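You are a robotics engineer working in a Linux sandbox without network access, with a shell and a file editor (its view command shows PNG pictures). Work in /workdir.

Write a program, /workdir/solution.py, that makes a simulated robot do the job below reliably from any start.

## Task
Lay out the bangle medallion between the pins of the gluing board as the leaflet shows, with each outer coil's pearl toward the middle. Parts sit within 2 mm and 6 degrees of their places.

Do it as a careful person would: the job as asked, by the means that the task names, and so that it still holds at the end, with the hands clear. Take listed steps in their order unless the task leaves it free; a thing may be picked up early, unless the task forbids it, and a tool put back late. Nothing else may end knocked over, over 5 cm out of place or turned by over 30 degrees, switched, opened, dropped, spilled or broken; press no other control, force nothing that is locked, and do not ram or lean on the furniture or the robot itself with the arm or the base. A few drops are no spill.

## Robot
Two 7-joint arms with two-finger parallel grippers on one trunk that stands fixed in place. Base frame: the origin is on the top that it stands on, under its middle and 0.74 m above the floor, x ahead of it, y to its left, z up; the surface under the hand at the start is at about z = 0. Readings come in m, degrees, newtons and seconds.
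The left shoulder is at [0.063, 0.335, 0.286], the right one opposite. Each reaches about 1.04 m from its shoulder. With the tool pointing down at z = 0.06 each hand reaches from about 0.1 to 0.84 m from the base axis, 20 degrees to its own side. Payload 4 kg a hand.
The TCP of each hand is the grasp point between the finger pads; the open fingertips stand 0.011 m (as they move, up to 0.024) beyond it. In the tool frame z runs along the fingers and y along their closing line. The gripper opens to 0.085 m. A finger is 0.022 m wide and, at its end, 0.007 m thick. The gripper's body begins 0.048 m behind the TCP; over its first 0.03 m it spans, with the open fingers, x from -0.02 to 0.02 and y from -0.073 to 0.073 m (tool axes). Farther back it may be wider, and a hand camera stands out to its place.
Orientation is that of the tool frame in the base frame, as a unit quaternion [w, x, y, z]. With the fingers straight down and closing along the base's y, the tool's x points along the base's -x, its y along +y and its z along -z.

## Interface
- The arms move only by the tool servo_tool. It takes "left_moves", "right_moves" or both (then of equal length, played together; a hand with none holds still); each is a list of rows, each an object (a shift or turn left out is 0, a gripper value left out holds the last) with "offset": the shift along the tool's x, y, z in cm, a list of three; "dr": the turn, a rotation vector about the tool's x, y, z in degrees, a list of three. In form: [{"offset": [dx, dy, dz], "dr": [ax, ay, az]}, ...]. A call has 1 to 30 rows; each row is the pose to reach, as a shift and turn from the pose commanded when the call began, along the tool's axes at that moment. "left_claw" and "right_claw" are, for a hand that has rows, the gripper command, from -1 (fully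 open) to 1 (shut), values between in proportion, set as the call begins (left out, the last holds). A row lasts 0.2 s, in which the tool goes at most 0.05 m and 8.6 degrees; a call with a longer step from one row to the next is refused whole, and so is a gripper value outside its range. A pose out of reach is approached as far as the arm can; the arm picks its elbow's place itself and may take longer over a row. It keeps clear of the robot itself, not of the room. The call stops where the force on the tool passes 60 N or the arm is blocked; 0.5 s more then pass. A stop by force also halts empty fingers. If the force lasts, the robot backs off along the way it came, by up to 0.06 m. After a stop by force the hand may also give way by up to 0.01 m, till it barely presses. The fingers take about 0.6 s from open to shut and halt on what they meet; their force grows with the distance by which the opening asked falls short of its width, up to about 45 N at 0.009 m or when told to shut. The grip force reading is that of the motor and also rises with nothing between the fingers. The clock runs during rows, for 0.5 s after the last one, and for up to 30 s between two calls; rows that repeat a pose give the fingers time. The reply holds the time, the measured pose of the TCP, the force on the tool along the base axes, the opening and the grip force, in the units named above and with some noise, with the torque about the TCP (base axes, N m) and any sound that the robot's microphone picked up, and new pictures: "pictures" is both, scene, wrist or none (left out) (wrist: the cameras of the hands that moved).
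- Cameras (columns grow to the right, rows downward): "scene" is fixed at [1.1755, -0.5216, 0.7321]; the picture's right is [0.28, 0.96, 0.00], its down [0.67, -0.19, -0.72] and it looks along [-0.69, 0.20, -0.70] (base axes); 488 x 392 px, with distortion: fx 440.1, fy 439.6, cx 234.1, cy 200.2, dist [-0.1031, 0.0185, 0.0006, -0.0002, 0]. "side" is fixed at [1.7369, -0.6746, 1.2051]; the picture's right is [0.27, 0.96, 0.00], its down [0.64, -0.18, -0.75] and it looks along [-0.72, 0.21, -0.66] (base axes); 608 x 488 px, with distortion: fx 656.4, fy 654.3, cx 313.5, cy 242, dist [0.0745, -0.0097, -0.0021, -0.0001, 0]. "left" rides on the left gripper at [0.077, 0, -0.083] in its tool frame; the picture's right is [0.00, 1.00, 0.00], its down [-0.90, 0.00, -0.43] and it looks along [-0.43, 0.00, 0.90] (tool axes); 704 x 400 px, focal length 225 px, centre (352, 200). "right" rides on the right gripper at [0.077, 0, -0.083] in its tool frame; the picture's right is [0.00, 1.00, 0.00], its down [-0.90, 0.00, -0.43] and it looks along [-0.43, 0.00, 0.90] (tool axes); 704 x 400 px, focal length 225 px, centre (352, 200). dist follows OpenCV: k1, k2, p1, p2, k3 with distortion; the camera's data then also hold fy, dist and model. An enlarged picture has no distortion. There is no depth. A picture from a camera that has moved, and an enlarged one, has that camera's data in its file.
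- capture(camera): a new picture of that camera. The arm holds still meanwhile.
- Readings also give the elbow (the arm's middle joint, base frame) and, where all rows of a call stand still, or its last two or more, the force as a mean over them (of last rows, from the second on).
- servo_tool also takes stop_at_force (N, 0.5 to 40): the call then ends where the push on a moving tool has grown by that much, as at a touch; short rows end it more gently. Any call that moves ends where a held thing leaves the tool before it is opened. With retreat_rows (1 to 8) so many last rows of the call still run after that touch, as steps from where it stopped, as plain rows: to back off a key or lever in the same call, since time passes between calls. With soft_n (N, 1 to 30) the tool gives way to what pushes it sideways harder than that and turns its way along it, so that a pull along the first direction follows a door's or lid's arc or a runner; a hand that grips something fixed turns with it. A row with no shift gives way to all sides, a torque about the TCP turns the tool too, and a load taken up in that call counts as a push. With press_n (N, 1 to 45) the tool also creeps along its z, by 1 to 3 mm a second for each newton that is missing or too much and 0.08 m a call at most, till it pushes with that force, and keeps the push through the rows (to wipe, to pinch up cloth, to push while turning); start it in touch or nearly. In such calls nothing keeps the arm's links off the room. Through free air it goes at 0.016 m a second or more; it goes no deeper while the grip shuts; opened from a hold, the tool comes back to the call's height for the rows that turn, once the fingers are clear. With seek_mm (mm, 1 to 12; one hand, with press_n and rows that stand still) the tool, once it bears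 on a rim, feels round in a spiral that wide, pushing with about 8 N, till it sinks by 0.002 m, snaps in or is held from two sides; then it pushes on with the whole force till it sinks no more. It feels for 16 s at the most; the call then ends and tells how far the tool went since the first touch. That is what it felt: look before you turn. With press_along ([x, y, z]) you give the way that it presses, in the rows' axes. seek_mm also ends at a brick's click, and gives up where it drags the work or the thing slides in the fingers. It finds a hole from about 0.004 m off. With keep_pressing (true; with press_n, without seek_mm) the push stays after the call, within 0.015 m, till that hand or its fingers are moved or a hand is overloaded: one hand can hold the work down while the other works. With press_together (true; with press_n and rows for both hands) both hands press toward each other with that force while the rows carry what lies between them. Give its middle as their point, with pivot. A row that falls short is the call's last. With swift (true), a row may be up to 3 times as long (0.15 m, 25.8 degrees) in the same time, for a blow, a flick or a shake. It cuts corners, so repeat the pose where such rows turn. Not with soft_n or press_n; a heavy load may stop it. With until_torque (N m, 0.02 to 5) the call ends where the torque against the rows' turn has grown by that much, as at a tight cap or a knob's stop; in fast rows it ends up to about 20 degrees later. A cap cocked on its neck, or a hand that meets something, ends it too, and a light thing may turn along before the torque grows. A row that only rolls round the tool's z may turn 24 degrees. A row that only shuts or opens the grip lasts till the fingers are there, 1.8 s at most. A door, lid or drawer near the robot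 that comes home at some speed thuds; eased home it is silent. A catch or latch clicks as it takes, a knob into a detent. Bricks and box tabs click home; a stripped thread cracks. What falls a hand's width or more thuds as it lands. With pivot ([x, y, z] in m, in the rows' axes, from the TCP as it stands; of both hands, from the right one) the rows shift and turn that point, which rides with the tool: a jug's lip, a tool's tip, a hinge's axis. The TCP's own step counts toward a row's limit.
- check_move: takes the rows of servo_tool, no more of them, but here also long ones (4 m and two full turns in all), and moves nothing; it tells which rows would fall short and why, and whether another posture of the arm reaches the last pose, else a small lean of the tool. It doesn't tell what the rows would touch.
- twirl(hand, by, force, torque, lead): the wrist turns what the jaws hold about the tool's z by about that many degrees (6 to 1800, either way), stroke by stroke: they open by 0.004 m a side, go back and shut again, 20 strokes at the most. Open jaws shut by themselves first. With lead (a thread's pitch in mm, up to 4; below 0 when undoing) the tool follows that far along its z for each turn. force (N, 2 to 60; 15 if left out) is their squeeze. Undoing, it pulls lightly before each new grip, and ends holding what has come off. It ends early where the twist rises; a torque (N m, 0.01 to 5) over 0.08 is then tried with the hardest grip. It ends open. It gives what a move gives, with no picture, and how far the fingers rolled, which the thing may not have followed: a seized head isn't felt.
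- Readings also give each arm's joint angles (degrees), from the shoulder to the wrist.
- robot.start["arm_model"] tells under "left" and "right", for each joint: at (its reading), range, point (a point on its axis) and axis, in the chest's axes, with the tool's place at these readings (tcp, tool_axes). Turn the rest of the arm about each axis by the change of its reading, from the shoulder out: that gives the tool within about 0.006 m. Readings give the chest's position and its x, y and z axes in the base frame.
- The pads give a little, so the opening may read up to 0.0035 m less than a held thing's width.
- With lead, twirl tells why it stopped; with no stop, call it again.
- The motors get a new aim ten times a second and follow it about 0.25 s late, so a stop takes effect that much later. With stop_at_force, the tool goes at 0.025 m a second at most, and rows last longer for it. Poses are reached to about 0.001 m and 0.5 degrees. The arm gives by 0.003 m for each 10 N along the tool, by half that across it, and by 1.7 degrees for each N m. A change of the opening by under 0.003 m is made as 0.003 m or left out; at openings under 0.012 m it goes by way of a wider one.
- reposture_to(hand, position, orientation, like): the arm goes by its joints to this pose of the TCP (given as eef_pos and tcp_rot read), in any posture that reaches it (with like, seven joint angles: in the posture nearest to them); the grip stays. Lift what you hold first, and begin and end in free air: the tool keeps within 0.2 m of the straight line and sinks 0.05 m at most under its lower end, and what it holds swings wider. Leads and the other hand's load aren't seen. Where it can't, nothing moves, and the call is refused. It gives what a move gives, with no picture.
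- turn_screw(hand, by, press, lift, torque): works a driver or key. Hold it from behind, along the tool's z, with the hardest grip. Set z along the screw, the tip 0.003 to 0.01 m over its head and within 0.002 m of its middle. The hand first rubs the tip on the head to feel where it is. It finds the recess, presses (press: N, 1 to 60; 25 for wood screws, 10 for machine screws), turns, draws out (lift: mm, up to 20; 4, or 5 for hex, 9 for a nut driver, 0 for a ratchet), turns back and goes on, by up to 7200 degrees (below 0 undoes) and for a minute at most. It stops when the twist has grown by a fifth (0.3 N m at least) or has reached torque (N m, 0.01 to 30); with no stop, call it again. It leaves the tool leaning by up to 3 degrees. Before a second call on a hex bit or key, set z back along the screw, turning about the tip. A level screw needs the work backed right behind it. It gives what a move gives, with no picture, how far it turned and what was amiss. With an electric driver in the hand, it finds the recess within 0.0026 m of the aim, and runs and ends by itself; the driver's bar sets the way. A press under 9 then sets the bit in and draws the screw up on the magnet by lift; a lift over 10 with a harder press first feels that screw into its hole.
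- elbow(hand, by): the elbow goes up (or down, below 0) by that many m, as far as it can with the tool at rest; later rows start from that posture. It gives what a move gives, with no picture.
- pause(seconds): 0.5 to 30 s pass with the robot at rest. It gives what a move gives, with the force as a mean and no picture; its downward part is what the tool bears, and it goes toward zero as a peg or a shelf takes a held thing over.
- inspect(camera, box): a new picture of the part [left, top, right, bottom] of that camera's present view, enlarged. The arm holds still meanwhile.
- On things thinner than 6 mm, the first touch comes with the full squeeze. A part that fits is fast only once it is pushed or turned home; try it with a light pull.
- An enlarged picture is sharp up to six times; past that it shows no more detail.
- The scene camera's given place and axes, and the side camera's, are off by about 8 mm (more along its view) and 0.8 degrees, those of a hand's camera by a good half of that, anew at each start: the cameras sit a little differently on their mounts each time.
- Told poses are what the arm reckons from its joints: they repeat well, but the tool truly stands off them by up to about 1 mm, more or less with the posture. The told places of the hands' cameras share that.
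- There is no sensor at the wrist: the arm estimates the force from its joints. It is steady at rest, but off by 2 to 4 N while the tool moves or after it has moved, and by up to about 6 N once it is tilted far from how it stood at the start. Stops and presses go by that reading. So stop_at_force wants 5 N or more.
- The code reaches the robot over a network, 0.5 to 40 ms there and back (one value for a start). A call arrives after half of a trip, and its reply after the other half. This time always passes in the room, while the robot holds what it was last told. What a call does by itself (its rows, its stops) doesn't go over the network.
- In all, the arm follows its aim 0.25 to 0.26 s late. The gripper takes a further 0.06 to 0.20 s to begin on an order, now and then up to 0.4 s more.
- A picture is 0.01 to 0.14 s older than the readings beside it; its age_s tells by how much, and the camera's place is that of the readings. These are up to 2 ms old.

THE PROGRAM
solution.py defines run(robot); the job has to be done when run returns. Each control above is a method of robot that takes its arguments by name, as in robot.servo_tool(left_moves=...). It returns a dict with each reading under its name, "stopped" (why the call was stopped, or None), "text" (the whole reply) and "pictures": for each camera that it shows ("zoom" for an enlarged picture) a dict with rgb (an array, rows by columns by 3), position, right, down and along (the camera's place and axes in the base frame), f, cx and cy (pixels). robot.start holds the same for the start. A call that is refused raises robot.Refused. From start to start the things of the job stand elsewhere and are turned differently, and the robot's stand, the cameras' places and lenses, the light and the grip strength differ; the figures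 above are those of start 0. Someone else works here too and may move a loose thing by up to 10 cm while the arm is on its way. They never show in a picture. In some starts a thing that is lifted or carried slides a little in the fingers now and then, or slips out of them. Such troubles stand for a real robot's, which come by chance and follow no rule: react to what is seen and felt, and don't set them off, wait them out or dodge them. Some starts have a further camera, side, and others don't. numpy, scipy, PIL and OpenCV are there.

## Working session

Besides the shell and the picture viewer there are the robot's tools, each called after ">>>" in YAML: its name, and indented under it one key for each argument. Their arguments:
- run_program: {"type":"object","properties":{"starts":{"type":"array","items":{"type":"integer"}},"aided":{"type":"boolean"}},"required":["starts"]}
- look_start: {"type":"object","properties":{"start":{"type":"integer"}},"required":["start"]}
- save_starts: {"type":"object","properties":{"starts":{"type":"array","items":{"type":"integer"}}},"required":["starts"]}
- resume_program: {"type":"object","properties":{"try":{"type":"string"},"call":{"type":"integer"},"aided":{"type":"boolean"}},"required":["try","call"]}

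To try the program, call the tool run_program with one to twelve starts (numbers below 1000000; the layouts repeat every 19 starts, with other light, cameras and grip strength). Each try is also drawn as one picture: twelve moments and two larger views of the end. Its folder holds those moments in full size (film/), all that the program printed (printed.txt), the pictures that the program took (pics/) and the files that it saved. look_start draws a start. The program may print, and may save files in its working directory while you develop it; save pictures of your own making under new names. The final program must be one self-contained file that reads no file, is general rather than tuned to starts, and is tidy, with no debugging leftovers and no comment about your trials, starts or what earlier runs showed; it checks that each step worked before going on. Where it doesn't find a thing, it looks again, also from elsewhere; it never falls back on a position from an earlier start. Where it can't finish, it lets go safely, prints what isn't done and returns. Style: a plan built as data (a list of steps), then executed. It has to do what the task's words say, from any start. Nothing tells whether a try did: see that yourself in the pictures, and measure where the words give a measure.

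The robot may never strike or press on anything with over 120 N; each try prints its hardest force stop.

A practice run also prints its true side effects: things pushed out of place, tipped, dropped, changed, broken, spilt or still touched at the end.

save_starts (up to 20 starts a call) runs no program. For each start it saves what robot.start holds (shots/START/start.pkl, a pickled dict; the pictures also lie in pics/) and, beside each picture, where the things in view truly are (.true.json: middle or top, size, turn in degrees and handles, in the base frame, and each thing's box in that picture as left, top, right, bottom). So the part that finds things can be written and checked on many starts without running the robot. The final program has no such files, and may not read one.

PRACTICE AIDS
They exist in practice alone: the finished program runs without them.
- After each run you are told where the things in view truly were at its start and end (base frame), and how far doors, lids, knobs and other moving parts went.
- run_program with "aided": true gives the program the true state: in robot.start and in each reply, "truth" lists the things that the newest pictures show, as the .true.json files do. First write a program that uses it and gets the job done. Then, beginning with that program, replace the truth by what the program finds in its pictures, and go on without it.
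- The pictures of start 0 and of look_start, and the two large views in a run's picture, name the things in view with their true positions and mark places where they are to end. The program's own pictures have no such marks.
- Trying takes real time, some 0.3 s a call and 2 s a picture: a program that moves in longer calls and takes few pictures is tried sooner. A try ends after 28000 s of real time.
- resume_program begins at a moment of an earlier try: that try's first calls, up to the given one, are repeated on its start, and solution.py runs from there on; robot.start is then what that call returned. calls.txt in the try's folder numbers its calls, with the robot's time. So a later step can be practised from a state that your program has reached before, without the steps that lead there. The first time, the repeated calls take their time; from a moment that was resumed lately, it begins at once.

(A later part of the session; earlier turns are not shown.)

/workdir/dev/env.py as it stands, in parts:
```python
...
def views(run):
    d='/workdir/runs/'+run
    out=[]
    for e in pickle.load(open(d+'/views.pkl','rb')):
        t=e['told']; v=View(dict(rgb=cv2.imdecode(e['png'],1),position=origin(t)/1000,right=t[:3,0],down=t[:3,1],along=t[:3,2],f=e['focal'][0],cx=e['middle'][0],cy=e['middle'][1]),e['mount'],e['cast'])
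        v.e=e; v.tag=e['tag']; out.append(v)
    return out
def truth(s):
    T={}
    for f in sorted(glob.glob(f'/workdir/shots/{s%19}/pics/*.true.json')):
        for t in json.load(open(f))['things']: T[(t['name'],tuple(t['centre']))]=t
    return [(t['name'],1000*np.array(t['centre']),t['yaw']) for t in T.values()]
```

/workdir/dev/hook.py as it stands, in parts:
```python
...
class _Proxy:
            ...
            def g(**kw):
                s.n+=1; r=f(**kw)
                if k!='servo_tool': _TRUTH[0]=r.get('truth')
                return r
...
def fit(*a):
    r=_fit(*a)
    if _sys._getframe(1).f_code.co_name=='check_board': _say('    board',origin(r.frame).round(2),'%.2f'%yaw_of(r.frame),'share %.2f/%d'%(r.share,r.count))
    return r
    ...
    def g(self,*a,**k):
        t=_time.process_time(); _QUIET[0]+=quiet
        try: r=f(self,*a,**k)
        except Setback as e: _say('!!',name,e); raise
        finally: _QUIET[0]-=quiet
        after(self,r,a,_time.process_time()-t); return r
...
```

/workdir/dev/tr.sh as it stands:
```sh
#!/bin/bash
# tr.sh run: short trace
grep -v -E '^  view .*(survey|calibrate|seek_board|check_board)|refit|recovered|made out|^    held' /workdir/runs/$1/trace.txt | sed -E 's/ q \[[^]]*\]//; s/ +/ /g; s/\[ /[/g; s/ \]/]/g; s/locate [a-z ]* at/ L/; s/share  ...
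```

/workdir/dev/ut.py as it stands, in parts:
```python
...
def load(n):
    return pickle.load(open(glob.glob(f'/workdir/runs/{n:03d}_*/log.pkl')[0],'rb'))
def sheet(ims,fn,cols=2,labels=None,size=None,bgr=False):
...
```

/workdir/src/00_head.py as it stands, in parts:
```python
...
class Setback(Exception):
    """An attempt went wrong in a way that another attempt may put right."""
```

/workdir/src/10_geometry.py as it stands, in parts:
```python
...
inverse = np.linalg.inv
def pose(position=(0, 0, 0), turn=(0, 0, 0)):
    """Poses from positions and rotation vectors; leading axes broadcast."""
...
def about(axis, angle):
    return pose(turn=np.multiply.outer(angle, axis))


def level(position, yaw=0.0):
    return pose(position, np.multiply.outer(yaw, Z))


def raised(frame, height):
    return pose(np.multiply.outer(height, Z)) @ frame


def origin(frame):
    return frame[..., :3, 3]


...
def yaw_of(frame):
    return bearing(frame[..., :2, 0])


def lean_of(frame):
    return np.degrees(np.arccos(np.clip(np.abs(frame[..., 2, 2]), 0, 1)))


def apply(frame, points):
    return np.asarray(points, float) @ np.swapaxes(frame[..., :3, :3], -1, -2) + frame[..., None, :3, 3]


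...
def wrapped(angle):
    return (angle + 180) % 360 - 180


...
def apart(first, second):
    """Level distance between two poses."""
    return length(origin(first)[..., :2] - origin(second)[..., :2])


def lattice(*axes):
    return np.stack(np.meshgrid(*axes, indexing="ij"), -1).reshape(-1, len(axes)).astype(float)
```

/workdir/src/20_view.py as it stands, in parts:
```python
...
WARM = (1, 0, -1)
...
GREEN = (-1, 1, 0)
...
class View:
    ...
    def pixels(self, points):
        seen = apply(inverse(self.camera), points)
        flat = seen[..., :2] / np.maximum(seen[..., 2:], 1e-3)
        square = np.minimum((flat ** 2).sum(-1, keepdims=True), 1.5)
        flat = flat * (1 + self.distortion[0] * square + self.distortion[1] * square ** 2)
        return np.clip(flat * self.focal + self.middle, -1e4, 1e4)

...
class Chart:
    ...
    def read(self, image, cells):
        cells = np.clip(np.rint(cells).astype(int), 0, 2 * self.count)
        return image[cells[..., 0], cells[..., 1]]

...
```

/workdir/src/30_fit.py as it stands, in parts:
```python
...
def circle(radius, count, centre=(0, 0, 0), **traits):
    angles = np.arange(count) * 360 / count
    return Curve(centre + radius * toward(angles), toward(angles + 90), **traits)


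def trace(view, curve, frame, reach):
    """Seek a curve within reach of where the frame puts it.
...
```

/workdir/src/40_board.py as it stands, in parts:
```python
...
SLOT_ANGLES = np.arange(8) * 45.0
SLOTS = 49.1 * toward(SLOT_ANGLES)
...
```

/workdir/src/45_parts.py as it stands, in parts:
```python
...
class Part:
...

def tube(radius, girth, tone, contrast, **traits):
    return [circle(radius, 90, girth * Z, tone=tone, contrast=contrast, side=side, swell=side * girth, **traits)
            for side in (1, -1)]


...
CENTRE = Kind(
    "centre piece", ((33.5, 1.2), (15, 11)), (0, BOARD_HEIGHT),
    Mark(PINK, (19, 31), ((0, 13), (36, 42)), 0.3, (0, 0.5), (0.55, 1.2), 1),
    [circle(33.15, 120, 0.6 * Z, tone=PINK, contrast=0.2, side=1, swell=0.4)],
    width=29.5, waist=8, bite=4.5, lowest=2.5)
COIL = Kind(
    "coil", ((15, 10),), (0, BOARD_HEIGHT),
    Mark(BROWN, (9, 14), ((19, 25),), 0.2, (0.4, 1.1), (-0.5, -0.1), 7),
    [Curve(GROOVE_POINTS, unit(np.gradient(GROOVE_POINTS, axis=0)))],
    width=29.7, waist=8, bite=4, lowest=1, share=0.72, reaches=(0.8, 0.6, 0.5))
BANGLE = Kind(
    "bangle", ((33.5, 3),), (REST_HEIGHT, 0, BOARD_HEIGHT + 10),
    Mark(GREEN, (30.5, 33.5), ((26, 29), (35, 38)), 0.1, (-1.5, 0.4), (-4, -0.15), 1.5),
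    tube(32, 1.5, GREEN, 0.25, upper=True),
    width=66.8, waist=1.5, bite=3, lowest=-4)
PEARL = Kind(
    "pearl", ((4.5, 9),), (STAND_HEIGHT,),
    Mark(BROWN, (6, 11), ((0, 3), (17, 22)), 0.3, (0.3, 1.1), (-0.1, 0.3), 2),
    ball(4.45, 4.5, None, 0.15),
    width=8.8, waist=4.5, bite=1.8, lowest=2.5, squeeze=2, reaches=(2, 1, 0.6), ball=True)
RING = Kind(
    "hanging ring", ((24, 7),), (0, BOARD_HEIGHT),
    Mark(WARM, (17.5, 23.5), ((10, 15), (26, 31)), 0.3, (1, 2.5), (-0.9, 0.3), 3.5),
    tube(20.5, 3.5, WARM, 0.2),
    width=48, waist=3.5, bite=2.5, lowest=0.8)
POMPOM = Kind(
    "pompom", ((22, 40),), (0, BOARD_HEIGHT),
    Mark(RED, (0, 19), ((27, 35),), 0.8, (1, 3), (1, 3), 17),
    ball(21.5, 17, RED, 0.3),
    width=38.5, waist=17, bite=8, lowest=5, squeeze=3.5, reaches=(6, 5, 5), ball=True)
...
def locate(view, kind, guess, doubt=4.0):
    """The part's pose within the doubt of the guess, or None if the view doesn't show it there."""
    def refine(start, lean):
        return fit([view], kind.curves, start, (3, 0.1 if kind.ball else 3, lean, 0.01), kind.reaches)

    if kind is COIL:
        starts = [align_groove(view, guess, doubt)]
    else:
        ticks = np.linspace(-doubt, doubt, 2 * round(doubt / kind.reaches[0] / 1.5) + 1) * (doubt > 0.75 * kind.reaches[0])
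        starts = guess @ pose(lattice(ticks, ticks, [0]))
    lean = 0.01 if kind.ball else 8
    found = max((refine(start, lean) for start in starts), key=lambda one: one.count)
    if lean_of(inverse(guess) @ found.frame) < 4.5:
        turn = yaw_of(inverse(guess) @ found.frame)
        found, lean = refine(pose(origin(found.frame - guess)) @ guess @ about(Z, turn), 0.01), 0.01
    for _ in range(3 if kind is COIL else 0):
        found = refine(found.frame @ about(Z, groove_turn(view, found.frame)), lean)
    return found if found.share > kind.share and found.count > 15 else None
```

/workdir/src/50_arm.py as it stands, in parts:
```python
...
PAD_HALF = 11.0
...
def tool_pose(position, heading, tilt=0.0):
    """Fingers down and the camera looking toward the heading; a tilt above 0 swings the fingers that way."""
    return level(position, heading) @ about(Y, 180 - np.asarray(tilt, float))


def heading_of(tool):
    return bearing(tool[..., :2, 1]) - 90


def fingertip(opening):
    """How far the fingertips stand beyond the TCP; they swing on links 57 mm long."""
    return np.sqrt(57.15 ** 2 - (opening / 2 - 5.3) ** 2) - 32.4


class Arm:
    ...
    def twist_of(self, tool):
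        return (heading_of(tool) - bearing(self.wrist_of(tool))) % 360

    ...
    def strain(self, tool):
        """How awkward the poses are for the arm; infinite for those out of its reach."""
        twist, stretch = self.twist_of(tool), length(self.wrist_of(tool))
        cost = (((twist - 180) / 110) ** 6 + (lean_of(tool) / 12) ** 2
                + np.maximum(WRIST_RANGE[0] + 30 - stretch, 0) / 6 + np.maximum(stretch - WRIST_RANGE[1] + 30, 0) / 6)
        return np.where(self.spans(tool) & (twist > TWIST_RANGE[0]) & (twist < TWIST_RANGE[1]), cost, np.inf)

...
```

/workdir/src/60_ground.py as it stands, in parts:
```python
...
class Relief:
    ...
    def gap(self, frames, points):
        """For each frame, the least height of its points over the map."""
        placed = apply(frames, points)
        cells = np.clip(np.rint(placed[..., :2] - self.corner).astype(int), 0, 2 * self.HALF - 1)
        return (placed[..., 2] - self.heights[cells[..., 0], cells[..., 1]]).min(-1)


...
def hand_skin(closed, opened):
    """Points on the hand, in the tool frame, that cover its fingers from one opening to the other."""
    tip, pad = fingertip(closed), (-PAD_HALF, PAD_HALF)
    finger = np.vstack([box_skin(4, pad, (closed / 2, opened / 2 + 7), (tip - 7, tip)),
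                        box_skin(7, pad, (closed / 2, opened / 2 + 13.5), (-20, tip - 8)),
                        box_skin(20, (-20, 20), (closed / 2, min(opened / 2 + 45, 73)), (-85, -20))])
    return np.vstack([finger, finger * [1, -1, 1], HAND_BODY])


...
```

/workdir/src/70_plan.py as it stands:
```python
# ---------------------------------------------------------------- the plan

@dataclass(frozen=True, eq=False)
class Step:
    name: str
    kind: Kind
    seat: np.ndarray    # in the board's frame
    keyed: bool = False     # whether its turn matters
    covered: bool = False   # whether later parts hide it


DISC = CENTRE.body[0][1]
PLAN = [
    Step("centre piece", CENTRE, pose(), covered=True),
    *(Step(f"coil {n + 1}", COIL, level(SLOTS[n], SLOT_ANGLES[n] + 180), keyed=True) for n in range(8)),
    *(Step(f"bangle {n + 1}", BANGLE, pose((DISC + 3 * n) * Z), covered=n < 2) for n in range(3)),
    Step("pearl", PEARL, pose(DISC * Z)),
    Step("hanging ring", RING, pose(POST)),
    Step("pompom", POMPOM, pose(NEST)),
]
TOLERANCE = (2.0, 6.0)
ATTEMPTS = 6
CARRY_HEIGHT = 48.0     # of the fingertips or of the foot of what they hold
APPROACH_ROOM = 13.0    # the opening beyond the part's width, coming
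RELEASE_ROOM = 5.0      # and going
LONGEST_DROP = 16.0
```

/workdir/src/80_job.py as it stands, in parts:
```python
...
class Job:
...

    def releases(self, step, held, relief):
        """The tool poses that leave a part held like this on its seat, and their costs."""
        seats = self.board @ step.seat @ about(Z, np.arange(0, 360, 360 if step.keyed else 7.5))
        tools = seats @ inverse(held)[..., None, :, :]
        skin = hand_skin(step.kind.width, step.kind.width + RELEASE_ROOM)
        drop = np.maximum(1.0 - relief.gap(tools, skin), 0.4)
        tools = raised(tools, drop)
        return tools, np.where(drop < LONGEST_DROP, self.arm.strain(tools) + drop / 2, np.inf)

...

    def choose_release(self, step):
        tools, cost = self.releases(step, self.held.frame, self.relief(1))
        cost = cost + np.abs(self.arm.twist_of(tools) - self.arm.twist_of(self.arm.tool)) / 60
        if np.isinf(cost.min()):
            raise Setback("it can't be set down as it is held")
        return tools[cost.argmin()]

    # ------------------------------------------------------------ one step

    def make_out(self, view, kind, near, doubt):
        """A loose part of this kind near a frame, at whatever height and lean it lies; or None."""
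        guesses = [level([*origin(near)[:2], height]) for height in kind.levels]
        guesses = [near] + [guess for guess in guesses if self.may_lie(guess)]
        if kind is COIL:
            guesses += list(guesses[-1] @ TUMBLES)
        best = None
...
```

```bash
cd /workdir && dev/tr.sh 013_start1 | sed -n '/== bangle 1/,$p' | head -50
```

```text
== bangle 1
 view 111 down c333 t354 p[281.6 -241 133.2] h90 tw66 lean1 F [1.4 -1.2 -1.4] op 85.3/0
  L [280.5 -306.2 12.3] yaw -0.3 lean 8.6 moved [-0.4 1 -3.7] -0.3 0.86/77 T d[-0.5 -0.2] z-4
  L [280.5 -306.2 12.3] yaw -0.3 lean 8.6 moved [-0.4 1 -3.7] -0.3 0.86/77 T d[-0.5 -0.2] z-4
  L [281.1 -305.6 12.6] yaw -0.0 lean 0.0 moved [0.2 1.6 12.6] -0.0 0.66/59 T d[0.1 0.4] z-3
 grip p[282.2 -303.7 28] h-125 tw215 lean15 held [1.2 -0 15.9] cpu 0.5
 view 112 pick c335 t360 p[282.4 -303.1 74.3] h-125 tw215 lean15 F [0 0.6 1.5] op 80.4/0
  L [281.5 -306.1 14.6] yaw -0.0 lean 0.3 moved [1 0.1 2.4] 0.3 1.00/90 T d[0.5 -0.1] z-1
 grip p[284.3 -304.5 30.3] h-150 tw197 lean15 held [0.9 -0 16] cpu 0.4
 view 113 pick c337 t362 p[284.4 -303.9 74.4] h-150 tw196 lean15 F [-1 1.1 0.2] op 80.4/0
  L [280.8 -305.6 14.9] yaw 0.3 lean 0.3 moved [-0.7 0.5 0.3] -0.0 0.99/89 T d[-0.2 0.4] z-1
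 lower True err [-0.3 -0.2 0.3] F [-0.4 0.5 1.4]
 picked op 66.8/18 [1.1 0 16.3]
 board [497.96 -448.97 17.63] -134.91 0.27/137
 view 115 hold c346 t372 p[500 -449.3 73.8] h180 tw193 lean14 F [0.4 2.8 0.8] op 66.8/18
  L [498 -447.7 58.9] yaw -29.6 lean 0.1 moved [0.9 1.5 1.2] 0.0 0.51/46 T d[1 2.3] z1 tilt 2
 lower True err [0.3 -0.3 0.5] F [-0.6 1 0.1]
 view 116 hold c354 t377 p[500.2 -450.9 48.9] h179 tw192 lean14 F [-0.6 1 0.1] op 66.8/18
  L [497.6 -449.3 34.4] yaw -30.2 lean 0.1 moved [-0.6 -0 0.3] 0.0 0.53/48 T d[0.6 1.7] z1 tilt 2
 view 117 verify c359 t382 p[500.4 -450 74.5] h180 tw193 lean14 F [0.3 0.3 -1] op 72.0/0
  L [497.9 -449.2 23.3] yaw -135.0 lean 9.0 moved [-0 -0.3 4.5] -0.1 0.99/89 T d[-0.1 1.8] z6 tilt 9
 seated bangle 1 False [0.2 0.2 4.5] lean 9.0 
 view 118 down c361 t383 p[429.6 -448.7 101.1] h180 tw197 lean0 F [-0.7 0.5 1.4] op 85.3/0
 board [497.69 -448.99 17.59] -135.06 0.44/124
  L [499.3 -448.1 23] yaw -134.9 lean 13.9 moved [1.4 0.9 4.2] 0.1 0.91/82 T d[1.3 2.9] z6 tilt 9
  L [497.8 -449.5 23.3] yaw -0.3 lean 8.7 moved [-0.2 -0.6 -4.7] -0.3 0.92/83 T d[-0.2 1.5] z6 tilt 9
 seated bangle 1 False [0.3 0.4 4.5] lean 8.7 
 view 120 down c365 t386 p[428.7 -449.3 104.9] h-180 tw197 lean0 F [0 -0.7 1.7] op 85.3/0
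  L [498.3 -449.2 23] yaw -0.4 lean 8.7 moved [0.5 0.3 -0.4] -0.1 0.86/77 T d[0.3 1.8] z6 tilt 9
  L [498.2 -449.2 23.3] yaw -0.4 lean 9.2 moved [0.4 0.3 -4.7] -0.4 0.92/83 T d[0.2 1.8] z6 tilt 9
!! choose_grip the fingers can't get at it
!! pick the fingers can't get at it
 view 121 down c368 t388 p[429 -449.2 99.3] h-180 tw197 lean0 F [-1 -0.7 1.2] op 85.3/0
survey cpu 6.8 ba(498,-449,23) pe(468,-290,12) ha(388,-318,0) po(307,-404,0) ba(348,-234,16) ba(215,-378,16) leaflet (array([289., -591., 0., 0., 0., 47]), 217) rests 2
 view 130 down c383 t408 p[497.6 -381.4 104.5] h90 tw96 lean0 F [-1 0.4 1.6] op 85.3/0
  L [497.9 -449.1 23.7] yaw -0.4 lean 9.2 moved [-0.3 0.1 0.4] -0.0 0.87/78 T d[-0.1 1.9] z7 tilt 9
  L [498 -449 23.6] yaw -0.3 lean 8.3 moved [-0.2 0.2 -4.4] -0.3 0.89/80 T d[-0 2] z7 tilt 9
!! choose_grip the fingers can't get at it
!! pick the fingers can't get at it
 view 131 down c386 t411 p[497.3 -381 98.9] h90 tw96 lean0 F [-1.3 2.4 2.5] op 85.3/0
survey cpu 7.1 ba(498,-449,24) pe(469,-291,12) ha(388,-317,0) po(305,-404,0) ba(348,-233,16) ba(215,-377,16) leaflet (array([289., -591., 0., 0., 0., 47]), 217) rests 2
 view 140 down c401 t433 p[497.6 -380.4 105] h90 tw96 lean0 F [-1.4 1 1.2] op 85.3/0
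  L [498 -449 22.9] yaw -0.3 lean 8.3 moved [0 0.1 -0.7] 0.0 0.90/81 T d[0 2] z6 tilt 9
  L [498 -449 23] yaw -0.3 lean 8.6 moved [0 0.1 -5] -0.3 0.93/84 T d[-0 2] z6 tilt 9
!! choose_grip the fingers can't get at it
!! pick the fingers can't get at it
 view 141 down c404 t436 p[497.1 -380.6 98.5] h90 tw96 lean0 F [-0.9 1.3 1.7] op 85.3/0
survey cpu 7.2 ba(498,-449,23) pe(469,-291,12) ha(388,-317,0) po(305,-403,0) ba(348,-234,16) ba(215,-377,16) leaflet (array([289., -591., 0., 0., 0., 47]), 217) rests 2
 view 150 down c419 t458 p[497.7 -380.5 103.6] h90 tw96 lean0 F [-0.9 0.8 0.3] op 85.3/0
  L [497.5 -449.3 23.1] yaw -0.6 lean 8.6 moved [-0.5 -0.3 0.1] -0.3 0.87/78 T d[-0.5 1.7] z6 tilt 9
```

```bash
cd /workdir/dev && cat > t17.py <<'E'
from env import *
V=views('013_start1')
for i,fr in ((111,level([281,-305.8,16])),(112,level([281.3,-305.9,16])),(113,level([281,-305.7,16]))):
    v=V[i]
    for tone,c in ((GREEN,0.25),):
      for up in (True,False):
        cs=tube(32,1.5,tone,c,upper=up)
        f=fit([v],cs,fr,(3,3,8,0.01),(3,1.5,0.8,0.6)); print(i,up,origin(f.frame),lean_of(f.frame).round(1),round(f.share,2),f.count)
      for cu in tube(32,1.5,tone,c):
        t,n=trace(v,cu,f.frame if 0 else fr,1.5)
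        miss=(t[:,3:6]*apply(fr,t[:,:3])).sum(1)-t[:,6]
        print('   side',cu.side,len(t),n,'miss median %.2f sd %.2f'%(np.median(miss),miss.std()))
sheet([V[111].rgb,V[112].rgb],'a.png',2,['111','112'])
E
python t17.py
```

```text
111 True [ 281.12 -305.23   13.7 ] 6.0 0.8 72
111 False [ 281.04 -305.12   14.85] 4.3 0.76 136
   side 1 90 90 miss median 0.64 sd 0.33
   side -1 90 90 miss median -0.20 sd 0.52
112 True [ 281.47 -306.06   14.65] 0.2 0.98 88
112 False [ 281.53 -305.99   14.95] 0.2 0.89 161
   side 1 89 90 miss median 0.66 sd 0.51
   side -1 90 90 miss median 0.11 sd 0.57
113 True [ 280.84 -305.6    14.96] 0.2 0.98 88
113 False [ 280.88 -305.54   15.21] 0.2 0.88 159
   side 1 89 90 miss median 0.48 sd 0.39
   side -1 89 90 miss median -0.06 sd 0.42
```

View /workdir/dev/a.png

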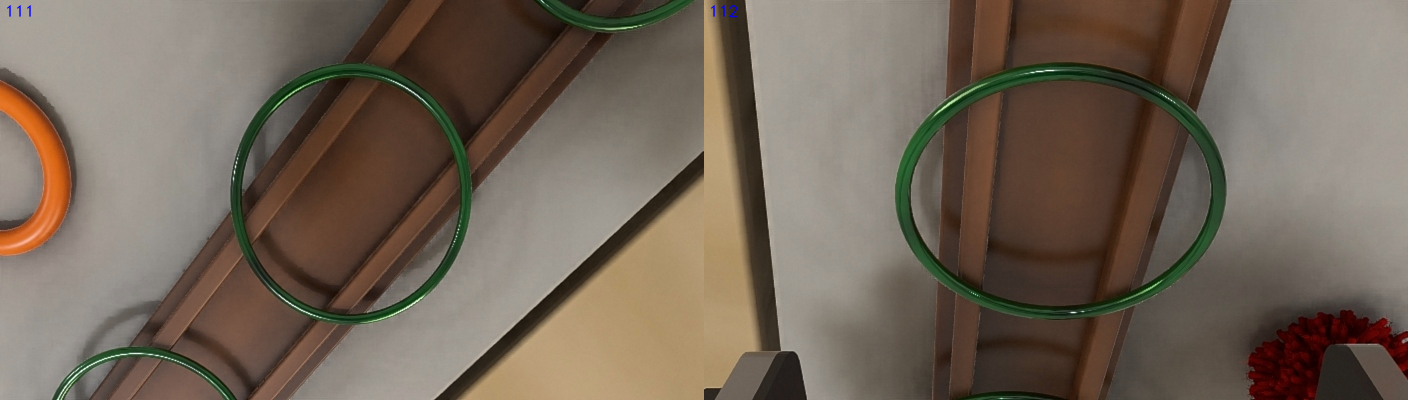

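```bash
cd /workdir/dev && cat > t17.py <<'E'
from env import *
V=views('013_start1')
def tb(R,sw,up,tone=GREEN,c=0.25): return [circle(R,90,1.5*Z,tone=tone,contrast=c,side=s,swell=s*sw,upper=up) for s in (1,-1)]
for i,fr in ((111,level([281,-305.8,16])),(112,level([281.3,-305.9,16])),(117,V[117].e['fits'][0]['frame']),(118,V[117].e['fits'][0]['frame']),(115,V[115].e['fits'][0]['frame'])):
    v=V[i]
    for R,sw in ((32,1.5),(31.8,1.25),(31.8,1.1)):
      for up in (True,False):
        cs=tb(R,sw,up)
        f=fit([v],cs,fr,(3,3,8,0.01),(3,1.5,0.8,0.6)); g=fit([v],cs,fr,(3,3,0.01,0.01),(3,1.5,0.8,0.6)); print(i,R,sw,up,origin(f.frame),lean_of(f.frame).round(1),round(f.share,2),f.count,'| flat',origin(g.frame),round(g.share,2))
v=V[111]; fr=level([281,-305.8,16])
for cu in tube(32,1.5,GREEN,0.25):
    t,n=trace(v,cu,fr,1.5); miss=(t[:,3:6]*apply(fr,t[:,:3])).sum(1)-t[:,6]; print(miss.round(1)[::2])
cv2.imwrite('a.png',cv2.resize(v.rgb[50:340,210:500,::-1],None,fx=3,fy=3,interpolation=cv2.INTER_CUBIC))
E
python t17.py
```

```text
111 32 1.5 True [ 281.12 -305.23   13.7 ] 6.0 0.8 72 | flat [ 280.97 -305.66   11.99] 0.8
111 32 1.5 False [ 281.04 -305.12   14.85] 4.3 0.76 136 | flat [ 281.27 -305.21   14.61] 0.73
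111 31.8 1.25 True [ 281.15 -305.39   16.03] 5.3 0.74 67 | flat [ 281.   -305.77   14.61] 0.8
111 31.8 1.25 False [ 281.26 -305.49   15.97] 0.6 0.59 106 | flat [ 281.28 -305.5    15.91] 0.54
111 31.8 1.1 True [ 281.16 -305.45   16.8 ] 5.0 0.73 66 | flat [ 281.01 -305.81   15.48] 0.81
111 31.8 1.1 False [ 281.12 -305.56   16.34] 2.5 0.66 119 | flat [ 281.11 -305.73   15.97] 0.68
112 32 1.5 True [ 281.47 -306.06   14.65] 0.2 0.98 88 | flat [ 281.54 -305.93   14.84] 0.97
112 32 1.5 False [ 281.53 -305.99   14.95] 0.2 0.89 161 | flat [ 281.61 -305.85   15.15] 0.89
112 31.8 1.25 True [ 281.87 -305.46   15.95] 0.2 0.99 89 | flat [ 281.82 -305.51   15.87] 0.99
112 31.8 1.25 False [ 281.85 -305.43   15.8 ] 0.2 0.91 163 | flat [ 281.82 -305.43   15.73] 0.93
112 31.8 1.1 True [ 281.91 -305.41   16.31] 0.3 0.98 88 | flat [ 281.73 -305.62   15.98] 0.97
112 31.8 1.1 False [ 281.83 -305.48   15.83] 1.0 0.58 105 | flat [ 281.8  -305.64   15.84] 0.54
117 32 1.5 True [ 498.04 -449.2    23.38] 9.0 0.99 89 | flat [ 498.07 -449.2    23.42] 0.97
117 32 1.5 False [ 498.21 -449.31   24.14] 8.6 0.61 110 | flat [ 498.09 -449.23   23.64] 0.63
117 31.8 1.25 True [ 498.62 -449.23   24.45] 9.1 0.98 88 | flat [ 498.55 -449.23   24.37] 0.98
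117 31.8 1.25 False [ 498.75 -449.21   24.63] 8.9 0.94 169 | flat [ 498.79 -449.23   24.68] 0.93
117 31.8 1.1 True [ 498.56 -449.27   24.66] 9.2 0.99 89 | flat [ 498.41 -449.27   24.49] 0.97
117 31.8 1.1 False [ 498.5  -449.31   24.44] 9.1 0.82 148 | flat [ 498.45 -449.31   24.38] 0.81
118 32 1.5 True [ 497.88 -449.69   23.05] 8.5 0.79 71 | flat [ 497.88 -449.64   23.38] 0.82
118 32 1.5 False [ 497.79 -449.61   23.97] 8.9 0.7 126 | flat [ 497.79 -449.63   24.06] 0.69
118 31.8 1.25 True [ 497.99 -449.6    24.97] 8.1 0.84 76 | flat [ 497.93 -449.68   25.19] 0.81
118 31.8 1.25 False [ 497.96 -449.86   25.23] 9.6 0.79 142 | flat [ 497.93 -449.78   25.13] 0.79
118 31.8 1.1 True [ 498.03 -449.59   25.66] 8.1 0.8 72 | flat [ 497.95 -449.7    25.78] 0.79
118 31.8 1.1 False [ 497.92 -450.     24.9 ] 9.3 0.74 133 | flat [ 497.91 -449.94   24.85] 0.73
115 32 1.5 True [ 497.98 -448.4    58.89] 2.7 0.86 77 | flat [ 497.89 -447.71   58.81] 0.53
115 32 1.5 False [ 497.37 -448.17   58.91] 2.1 0.67 121 | flat [ 497.87 -447.53   59.4 ] 0.36
115 31.8 1.25 True [ 498.46 -448.46   59.62] 2.8 0.88 79 | flat [ 498.35 -447.81   59.49] 0.57
115 31.8 1.25 False [ 498.3  -448.22   59.66] 2.6 0.76 136 | flat [ 498.26 -447.59   59.79] 0.43
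115 31.8 1.1 True [ 498.76 -448.27   59.98] 2.5 0.83 75 | flat [ 498.36 -447.75   59.76] 0.58
115 31.8 1.1 False [ 498.71 -448.17   59.91] 2.3 0.77 138 | flat [ 498.12 -447.72   59.64] 0.5
[ 0.4 -0.1 -0.1 -0.1  0.1 -0.   0.7  0.9  0.9 -0.4 -0.2 -0.1  0.6  0.6  0.7  0.8  0.8  0.6  0.6  0.6  0.8  0.6  0.7  0.7  0.7  0.7  0.6  0.6  0.7  0.8  0.9  0.7  0.8
  0.7  0.7  0.6  0.7  0.7  0.7  0.6  0.6  0.6  1.   1.1  0.5]
[-0.  -0.1 -0.4 -0.6 -0.8 -0.7 -0.5 -0.5 -0.4 -0.3 -0.3 -0.4 -0.2 -0.3 -0.2 -0.2 -0.3 -0.1 -0.2 -0.6 -0.7 -0.7  0.5  0.7  0.5  0.7  0.7  0.8  0.8  0.7  0.8  0.7  0.7
  0.7  0.8 -0.1 -0.2 -0.2 -0.2 -0.2 -0.2 -0.1 -0.3 -0.3 -0. ]
```

View /workdir/dev/a.png

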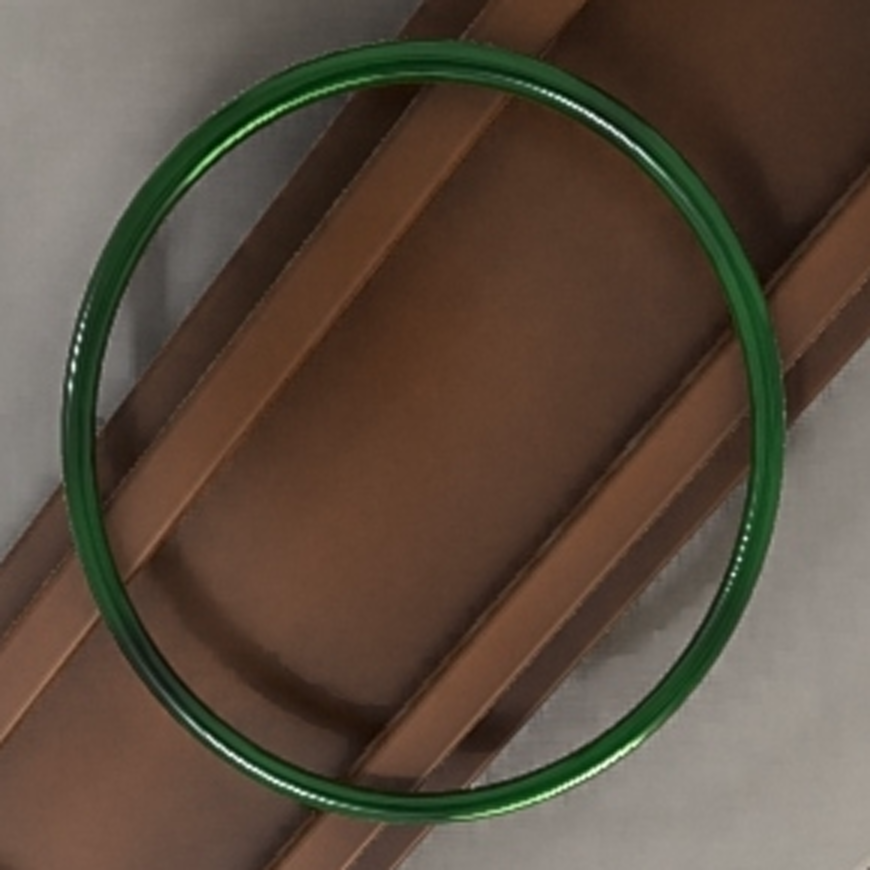

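```bash
cd /workdir/dev && cat > t17.py <<'E'
from env import *
V=views('013_start1')
def tb(R,sw,up,tone=GREEN,c=0.25): return [circle(R,90,1.5*Z,tone=tone,contrast=c,side=s,swell=s*sw,upper=up) for s in (1,-1)]
for i,fr in ((111,level([281,-305.8,16])),(112,level([281.3,-305.9,16])),(117,V[117].e['fits'][0]['frame']),(118,V[117].e['fits'][0]['frame']),(115,V[115].e['fits'][0]['frame'])):
    v=V[i]
    for tone in ((-1,0.5,0),(-1,0,0),(-1,0.7,-0.3)):
     for R,sw in ((31.9,1.45),):
      for up in (True,False):
        cs=tb(R,sw,up,tone)
        f=fit([v],cs,fr,(3,3,8,0.01),(3,1.5,0.8,0.6)); g=fit([v],cs,fr,(3,3,0.01,0.01),(3,1.5,0.8,0.6)); 
        ms=[]
        for cu in cs:
            t,n=trace(v,cu,f.frame,1.5); miss=(t[:,3:6]*apply(f.frame,t[:,:3])).sum(1)-t[:,6]; ms+=[np.median(miss) if len(miss) else 0]
        print(i,tone,up,origin(f.frame),lean_of(f.frame).round(1),round(f.share,2),f.count,'| flat',origin(g.frame),round(g.share,2),np.array(ms))
E
python t17.py
```

```text
111 (-1, 0.5, 0) True [ 281.26 -305.17   14.98] 8.1 0.67 60 | flat [ 280.94 -305.8    13.05] 0.77 [ 0.03 -0.92]
111 (-1, 0.5, 0) False [ 281.18 -305.34   14.72] 1.7 0.76 136 | flat [ 281.3  -305.3    14.52] 0.7 [0.05 0.01]
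111 (-1, 0, 0) True [ 281.37 -305.1    15.1 ] 9.0 0.66 59 | flat [ 281.79 -305.21   12.29] 0.49 [ 0.05 -1.19]
111 (-1, 0, 0) False [ 280.9  -305.51   15.51] 4.7 0.62 112 | flat [ 281.3  -305.32   14.38] 0.63 [ 0.27 -0.03]
111 (-1, 0.7, -0.3) True [ 281.32 -305.09   14.99] 8.6 0.72 65 | flat [ 280.91 -305.84   13.18] 0.77 [ 0.02 -1.06]
111 (-1, 0.7, -0.3) False [ 280.93 -305.45   15.43] 4.8 0.66 118 | flat [ 281.29 -305.3    14.44] 0.7 [ 0.09 -0.02]
112 (-1, 0.5, 0) True [ 282.56 -304.94   15.8 ] 0.9 0.7 63 | flat [ 282.63 -304.44   16.23] 0.63 [ 0.04 -0.  ]
112 (-1, 0.5, 0) False [ 281.76 -305.67   15.37] 0.2 0.92 166 | flat [ 281.72 -305.73   15.28] 0.92 [ 0.04 -0.02]
112 (-1, 0, 0) True [ 282.63 -304.78   15.68] 1.4 0.67 60 | flat [ 282.41 -304.77   15.4 ] 0.52 [0.1  0.01]
112 (-1, 0, 0) False [ 281.78 -305.66   15.31] 0.2 0.81 145 | flat [ 281.75 -305.71   15.22] 0.81 [ 0.04 -0.01]
112 (-1, 0.7, -0.3) True [ 282.68 -304.87   15.86] 1.2 0.63 57 | flat [ 282.66 -304.44   16.27] 0.64 [0.   0.01]
112 (-1, 0.7, -0.3) False [ 281.77 -305.66   15.37] 0.2 0.89 160 | flat [ 281.73 -305.72   15.26] 0.88 [ 0.03 -0.01]
117 (-1, 0.5, 0) True [ 497.94 -449.36   23.34] 8.7 0.86 77 | flat [ 498.23 -449.3    23.71] 0.84 [ 0.03 -0.06]
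117 (-1, 0.5, 0) False [ 498.58 -449.29   24.44] 8.8 0.71 128 | flat [ 498.64 -449.28   24.47] 0.73 [ 0.33 -0.05]
117 (-1, 0, 0) True [ 498.19 -449.52   23.1 ] 8.5 0.67 60 | flat [ 498.72 -449.61   23.62] 0.54 [0.   0.01]
117 (-1, 0, 0) False [ 498.64 -449.3    24.41] 9.0 0.77 139 | flat [ 498.59 -449.3    24.37] 0.77 [ 0.23 -0.06]
117 (-1, 0.7, -0.3) True [ 497.93 -449.38   23.33] 8.6 0.83 75 | flat [ 498.25 -449.31   23.76] 0.84 [ 0.02 -0.07]
117 (-1, 0.7, -0.3) False [ 498.57 -449.28   24.43] 8.8 0.75 135 | flat [ 498.65 -449.28   24.5 ] 0.79 [ 0.29 -0.04]
118 (-1, 0.5, 0) True [ 498.22 -450.22   23.  ] 8.9 0.6 54 | flat [ 497.78 -450.22   22.46] 0.54 [ 0.01 -0.58]
118 (-1, 0.5, 0) False [ 498.03 -449.71   24.6 ] 8.9 0.69 124 | flat [ 497.98 -449.67   24.67] 0.72 [ 0.26 -0.08]
118 (-1, 0, 0) True [ 498.14 -450.34   23.19] 9.3 0.54 49 | flat [ 497.69 -450.33   22.65] 0.51 [-0.03 -0.75]
118 (-1, 0, 0) False [ 498.07 -449.76   24.71] 9.3 0.63 114 | flat [ 498.   -449.7    24.66] 0.64 [ 0.12 -0.06]
118 (-1, 0.7, -0.3) True [ 498.31 -450.06   22.94] 7.4 0.61 55 | flat [ 497.77 -450.25   22.6 ] 0.51 [0.04 0.  ]
118 (-1, 0.7, -0.3) False [ 498.04 -449.76   24.77] 9.3 0.71 127 | flat [ 497.98 -449.69   24.66] 0.69 [ 0.19 -0.07]
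115 (-1, 0.5, 0) True [ 498.59 -448.41   59.48] 2.6 0.9 81 | flat [ 498.29 -447.72   59.26] 0.52 [ 0.   -0.01]
115 (-1, 0.5, 0) False [ 497.82 -448.08   59.34] 2.0 0.93 167 | flat [ 498.35 -447.35   59.67] 0.47 [ 0.08 -0.12]
115 (-1, 0, 0) True [ 498.7  -448.39   59.58] 2.5 0.81 73 | flat [ 498.34 -447.74   59.31] 0.59 [ 0.01 -0.06]
115 (-1, 0, 0) False [ 497.8  -448.09   59.3 ] 2.0 0.88 159 | flat [ 498.76 -447.35   59.79] 0.49 [ 0.05 -0.07]
115 (-1, 0.7, -0.3) True [ 498.64 -448.39   59.51] 2.5 0.87 78 | flat [ 498.31 -447.71   59.28] 0.56 [ 0.01 -0.05]
115 (-1, 0.7, -0.3) False [ 497.78 -448.08   59.3 ] 2.0 0.91 164 | flat [ 498.18 -447.34   59.55] 0.49 [ 0.07 -0.1 ]
```

```bash
cd /workdir && python - <<'E'
import re
def sub(f,a,b):
    s=open(f).read(); assert s.count(a)==1,(f,a,s.count(a)); open(f,'w').write(s.replace(a,b))
P='src/45_parts.py'
sub(P,'''def tube(radius, girth, tone, contrast, **traits):
    return [circle(radius, 90, girth * Z, tone=tone, contrast=contrast, side=side, swell=side * girth, **traits)
            for side in (1, -1)]''','''def tube(radius, height, girth, tone, contrast, **traits):
    return [circle(radius, 90, height * Z, tone=tone, contrast=contrast, side=side, swell=side * girth, **traits)
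            for side in (1, -1)]''')
sub(P,'tube(32, 1.5, GREEN, 0.25, upper=True)','tube(31.8, 1.5, 1.2, GREEN, 0.25, upper=True)')
sub(P,'tube(20.5, 3.5, WARM, 0.2)','tube(20.5, 3.5, 3.5, WARM, 0.2)')
sub(P,'width=29.7, waist=8, bite=4, lowest=1,','width=29.5, waist=9, bite=4, lowest=1,')
sub(P,'''    if lean_of(inverse(guess) @ found.frame) < 4.5:
        turn = yaw_of(inverse(guess) @ found.frame)
        found, lean = refine(pose(origin(found.frame - guess)) @ guess @ about(Z, turn), 0.01), 0.01
''','''    plain = refine(pose(origin(found.frame - guess)) @ guess @ about(Z, yaw_of(inverse(guess) @ found.frame)), 0.01)
    if plain.count > 0.9 * found.count:
        found, lean = plain, 0.01
''')
P='src/70_plan.py'
sub(P,'''    keyed: bool = False     # whether its turn matters
    covered: bool = False   # whether later parts hide it
''','''    play: float = 1.3       # how far off the seat it may be left
    keyed: bool = False     # whether its turn matters
    covered: bool = False   # whether later parts hide it
''')
sub(P,'''    *(Step(f"coil {n + 1}", COIL, level(SLOTS[n], SLOT_ANGLES[n] + 180), keyed=True) for n in range(8)),''',
'''    *(Step(f"coil {n + 1}", COIL, level(SLOTS[n], SLOT_ANGLES[n] + 180) @ pose(-BANGLE_ROOM * X), 1.0, keyed=True)
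      for n in range(8)),''')
sub(P,'''DISC = CENTRE.body[0][1]
''','''DISC = CENTRE.body[0][1]
BANGLE_ROOM = 0.4       # the coils go this far outward, so that the bangles pass them freely
''')
sub(P,'TOLERANCE = (2.0, 6.0)','TOLERANCE = (1.9, 5.2)   # what is still taken as right once the work is done')
sub(P,'RELEASE_ROOM = 5.0 ','RELEASE_ROOM = 4.0 ')
P='src/80_job.py'
s=open(P).read()
a=s.index('    def releases('); b=s.index('    # ------------------------------------------------------------ one step')
s=s[:a]+'''    def releases(self, step, held, reliefs):
        """The tool poses that leave a part held like this on its seat, and their costs."""
        seats = self.board @ step.seat @ about(Z, np.arange(0, 360, 360 if step.keyed else 7.5))
        tools = seats @ inverse(held)
        skin = hand_skin(step.kind.width, step.kind.width + RELEASE_ROOM)
        drop, wary_drop = (np.maximum(1.0 - relief.gap(tools, skin), 0.4) for relief in reliefs)
        tools = raised(tools, drop)
        cost = self.arm.strain(tools) + (drop + 0.2 * wary_drop) * (2 if step.keyed else 0.4)
        return tools, np.where(drop < LONGEST_DROP, cost, np.inf)

    def grips_on(self, part):
        """The tool poses that could take the part, were it alone, and their costs."""
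        arm, kind = self.arm, part.kind
        heading, tilt, aside, depth = lattice(
            np.arange(0, 360, 5), np.arange(-55, 31, 5), (-1, -0.8, 0, 0.8, 1), (0.75, 1, 1.4, 1.8)).T
        cost = 3 * aside ** 2 + 8 * np.abs(depth - 1) + np.maximum(tilt, 0) / 3
        aside, depth = aside * (PAD_HALF - 0.8 * kind.bite), depth * kind.bite
        contact = np.column_stack([aside, 0 * tilt, fingertip(kind.width) - depth])
        tools = tool_pose(origin(part.frame @ pose(kind.waist * Z)), heading, tilt) @ pose(-contact)
        cost += arm.strain(tools) + np.abs(arm.twist_of(tools) - arm.twist_of(arm.tool)) / 120
        cost += 60 * np.abs(tools[:, :3, 1] @ part.frame[:3, 2])
        for earlier in self.grips:
            cost += 8 * (apart(tools, earlier) < 30) * (np.abs(wrapped(heading - heading_of(earlier))) < 20)
        sunk = depth * np.cos(np.radians(tilt)) + (PAD_HALF * np.sign(tilt) - aside) * np.sin(np.radians(tilt))
        usable = np.isfinite(cost + arm.strain(raised(tools, 40))) & (kind.waist - sunk >= kind.lowest)
        return tools[usable], cost[usable]

    def choose_grip(self, step, part):
        """The tool pose that takes the part best, given what stands about it and where it has to go."""
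        tools, cost = self.grips_on(part)
        skin = hand_skin(part.kind.width, part.kind.width + APPROACH_ROOM)
        close, near, wide = (self.relief(margin, part) for margin in MARGINS)
        least, best = np.inf, None
        for batch in np.array_split(np.argsort(cost), len(cost) // 100 + 1):
            if not len(batch) or cost[batch[0]] >= least:
                break
            for relief, penalty in ((close, np.inf), (near, 5), (wide, 3)):
                cost[batch] += np.where(relief.gap(tools[batch], skin) < 0.5, penalty, 0)
            for index in batch[cost[batch] < least]:
                total = cost[index] + self.releases(step, inverse(tools[index]) @ part.frame, (close, near))[1].min()
                if total < least:
                    least, best = total, tools[index]
        if best is None:
            raise Setback("the fingers can't get at it")
        return best

    def choose_release(self, step):
        tools, cost = self.releases(step, self.held.frame, [self.relief(margin) for margin in MARGINS[:2]])
        cost = cost + np.abs(self.arm.twist_of(tools) - self.arm.twist_of(self.arm.tool)) / 60
        if np.isinf(cost.min()):
            raise Setback("it can't be set down as it is held")
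        return tools[cost.argmin()]

'''+s[b:]
open(P,'w').write(s)
sub('src/70_plan.py','LONGEST_DROP = 16.0','LONGEST_DROP = 17.0\nMARGINS = (0.6, 2.0, 5.0)   # the room about the fingers: needed, good and ample')
E
cat > dev/t18.py <<'E'
# offline grip planning
from env import *
import pickle
class R: pass
r=R(); r.start=pickle.load(open('/workdir/shots/1/start.pkl','rb'))
j=Job(r); j.arm=Arm(r,'right'); j.board=level([496.7,-449.6,18],-135)
T=truth(1)
NM={'pink centre piece':CENTRE,'pearl coil':COIL,'thin bangle':BANGLE,'loose pearl':PEARL,'hanging ring':RING,'tight pompom':POMPOM}
for n,c,y in T:
    if n in NM:
        k=NM[n]; j.loose.append(Part(k,level([*c[:2],k.levels[0]],y+180)))
        if k is PEARL: j.stands=[level([*c[:2],0])]
j.loose.sort(key=lambda p:apart(p.frame,j.board))
for st in PLAN:
    p=next(p for p in j.loose if p.kind is st.kind); t=time.process_time()
    g=j.choose_grip(st,p); j.held=Part(st.kind,inverse(g)@p.frame); j.loose.remove(p); t=time.process_time()-t
    rel=j.choose_release(st); seat=j.board@st.seat
    print('%-13s'%st.name,'tw %3.0f->%3.0f'%(j.arm.twist_of(g),j.arm.twist_of(rel)),'tilt %.0f'%(-np.degrees(np.arcsin(g[2,0])) ),'held',origin(j.held.frame).round(1),'rel heading vs seat %.0f'%wrapped(heading_of(rel)-yaw_of(seat)),'drop %.1f'%(origin(rel@j.held.frame)[2]-origin(seat)[2]),'cpu %.1f'%t)
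    j.held=None; j.laid.append(st)
print(len(hand_skin(30,43)))
E
cd dev && python t18.py
```

```text
centre piece  tw 107-> 94 tilt 0 held [ 0.   0.  27.5] rel heading vs seat -146 drop 0.4 cpu 0.5
coil 1        tw  99->243 tilt 0 held [ 6.2  0.  29. ] rel heading vs seat 177 drop 0.4 cpu 0.6
coil 2        tw  79->121 tilt 0 held [-6.2  0.  29. ] rel heading vs seat 10 drop 0.4 cpu 0.6
coil 3        tw  88->264 tilt -10 held [-7.8  0.  28.8] rel heading vs seat 106 drop 0.4 cpu 1.4
coil 4        tw 134->202 tilt -5 held [-7.  -0.  28.9] rel heading vs seat 8 drop 0.4 cpu 0.6
coil 5        tw 188-> 62 tilt 0 held [ 6.2  0.  29. ] rel heading vs seat -172 drop 0.4 cpu 1.3
coil 6        tw 106->286 tilt 0 held [-6.2  0.  29. ] rel heading vs seat 8 drop 0.4 cpu 0.8
coil 7        tw  90->152 tilt 0 held [ 7.8  0.  29. ] rel heading vs seat -174 drop 0.4 cpu 0.9
coil 8        tw 247->120 tilt -5 held [-8.6  0.  28.9] rel heading vs seat 106 drop 0.4 cpu 1.7
bangle 1      tw 182-> 89 tilt 10 held [ 0.3  0.  15.8] rel heading vs seat -158 drop 14.9 cpu 2.0
bangle 2      tw 106-> 92 tilt 0 held [ 0.   0.  15.9] rel heading vs seat -148 drop 11.3 cpu 4.3
bangle 3      tw 180->114 tilt 20 held [ 7.4  0.  15.8] rel heading vs seat -138 drop 6.5 cpu 1.0Traceback (most recent call last):
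  File "/workdir/dev/t18.py", line 15, in <module>
    p=next(p for p in j.loose if p.kind is st.kind); t=time.process_time()
StopIteration
```

```bash
cd /workdir && sed -i 's/(2 if step.keyed else 0.4)/(2 if step.keyed else 0.2)/' src/80_job.py && sed -i 's/box_skin(4, pad, (closed \/ 2, opened \/ 2 + 7), (tip - 7, tip))/box_skin(3, pad, (closed \/ 2, opened \/ 2 + 7), (tip - 7, tip))/' src/60_ground.py && cd dev && python - <<'E'
from env import *
print(set(n for n,c,y in truth(1)))
E
```

```text
{'thin bangle', 'hanging ring', 'gluing board', 'tight pompom', 'medallion leaflet', 'pink centre piece', 'pearl coil'}
```

```bash
cd /workdir/dev && cat > t19.py <<'E'
from env import *
V=views('013_start1')
ims=[]
for i in (21,112,6):
    v=V[i]; T=v.e['tool']; print(v.e['opening'])
    # chart on the plane x=+11 of the tool: rows z, cols y
    ys=np.arange(-70,70,0.2); zs=np.arange(-30,30,0.2)
    P=np.stack([np.full((len(zs),len(ys)),11.0),*np.meshgrid(ys,zs)],-1)
    px=v.pixels(apply(T,P)).astype(np.float32)
    im=cv2.remap(v.rgb,px,None,cv2.INTER_LINEAR)
    for y in range(-70,70,10): cv2.line(im,(int((y+70)/0.2),0),(int((y+70)/0.2),8),(255,255,0),1)
    for z in range(-30,30,10): cv2.line(im,(0,int((z+30)/0.2)),(8,int((z+30)/0.2)),(255,255,0),1)
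    ims.append(im)
cv2.imwrite('a.png',cv2.resize(np.vstack(ims)[...,::-1],None,fx=1.5,fy=1.5))
E
python t19.py
```

```text
42.8
80.4
85.3
```

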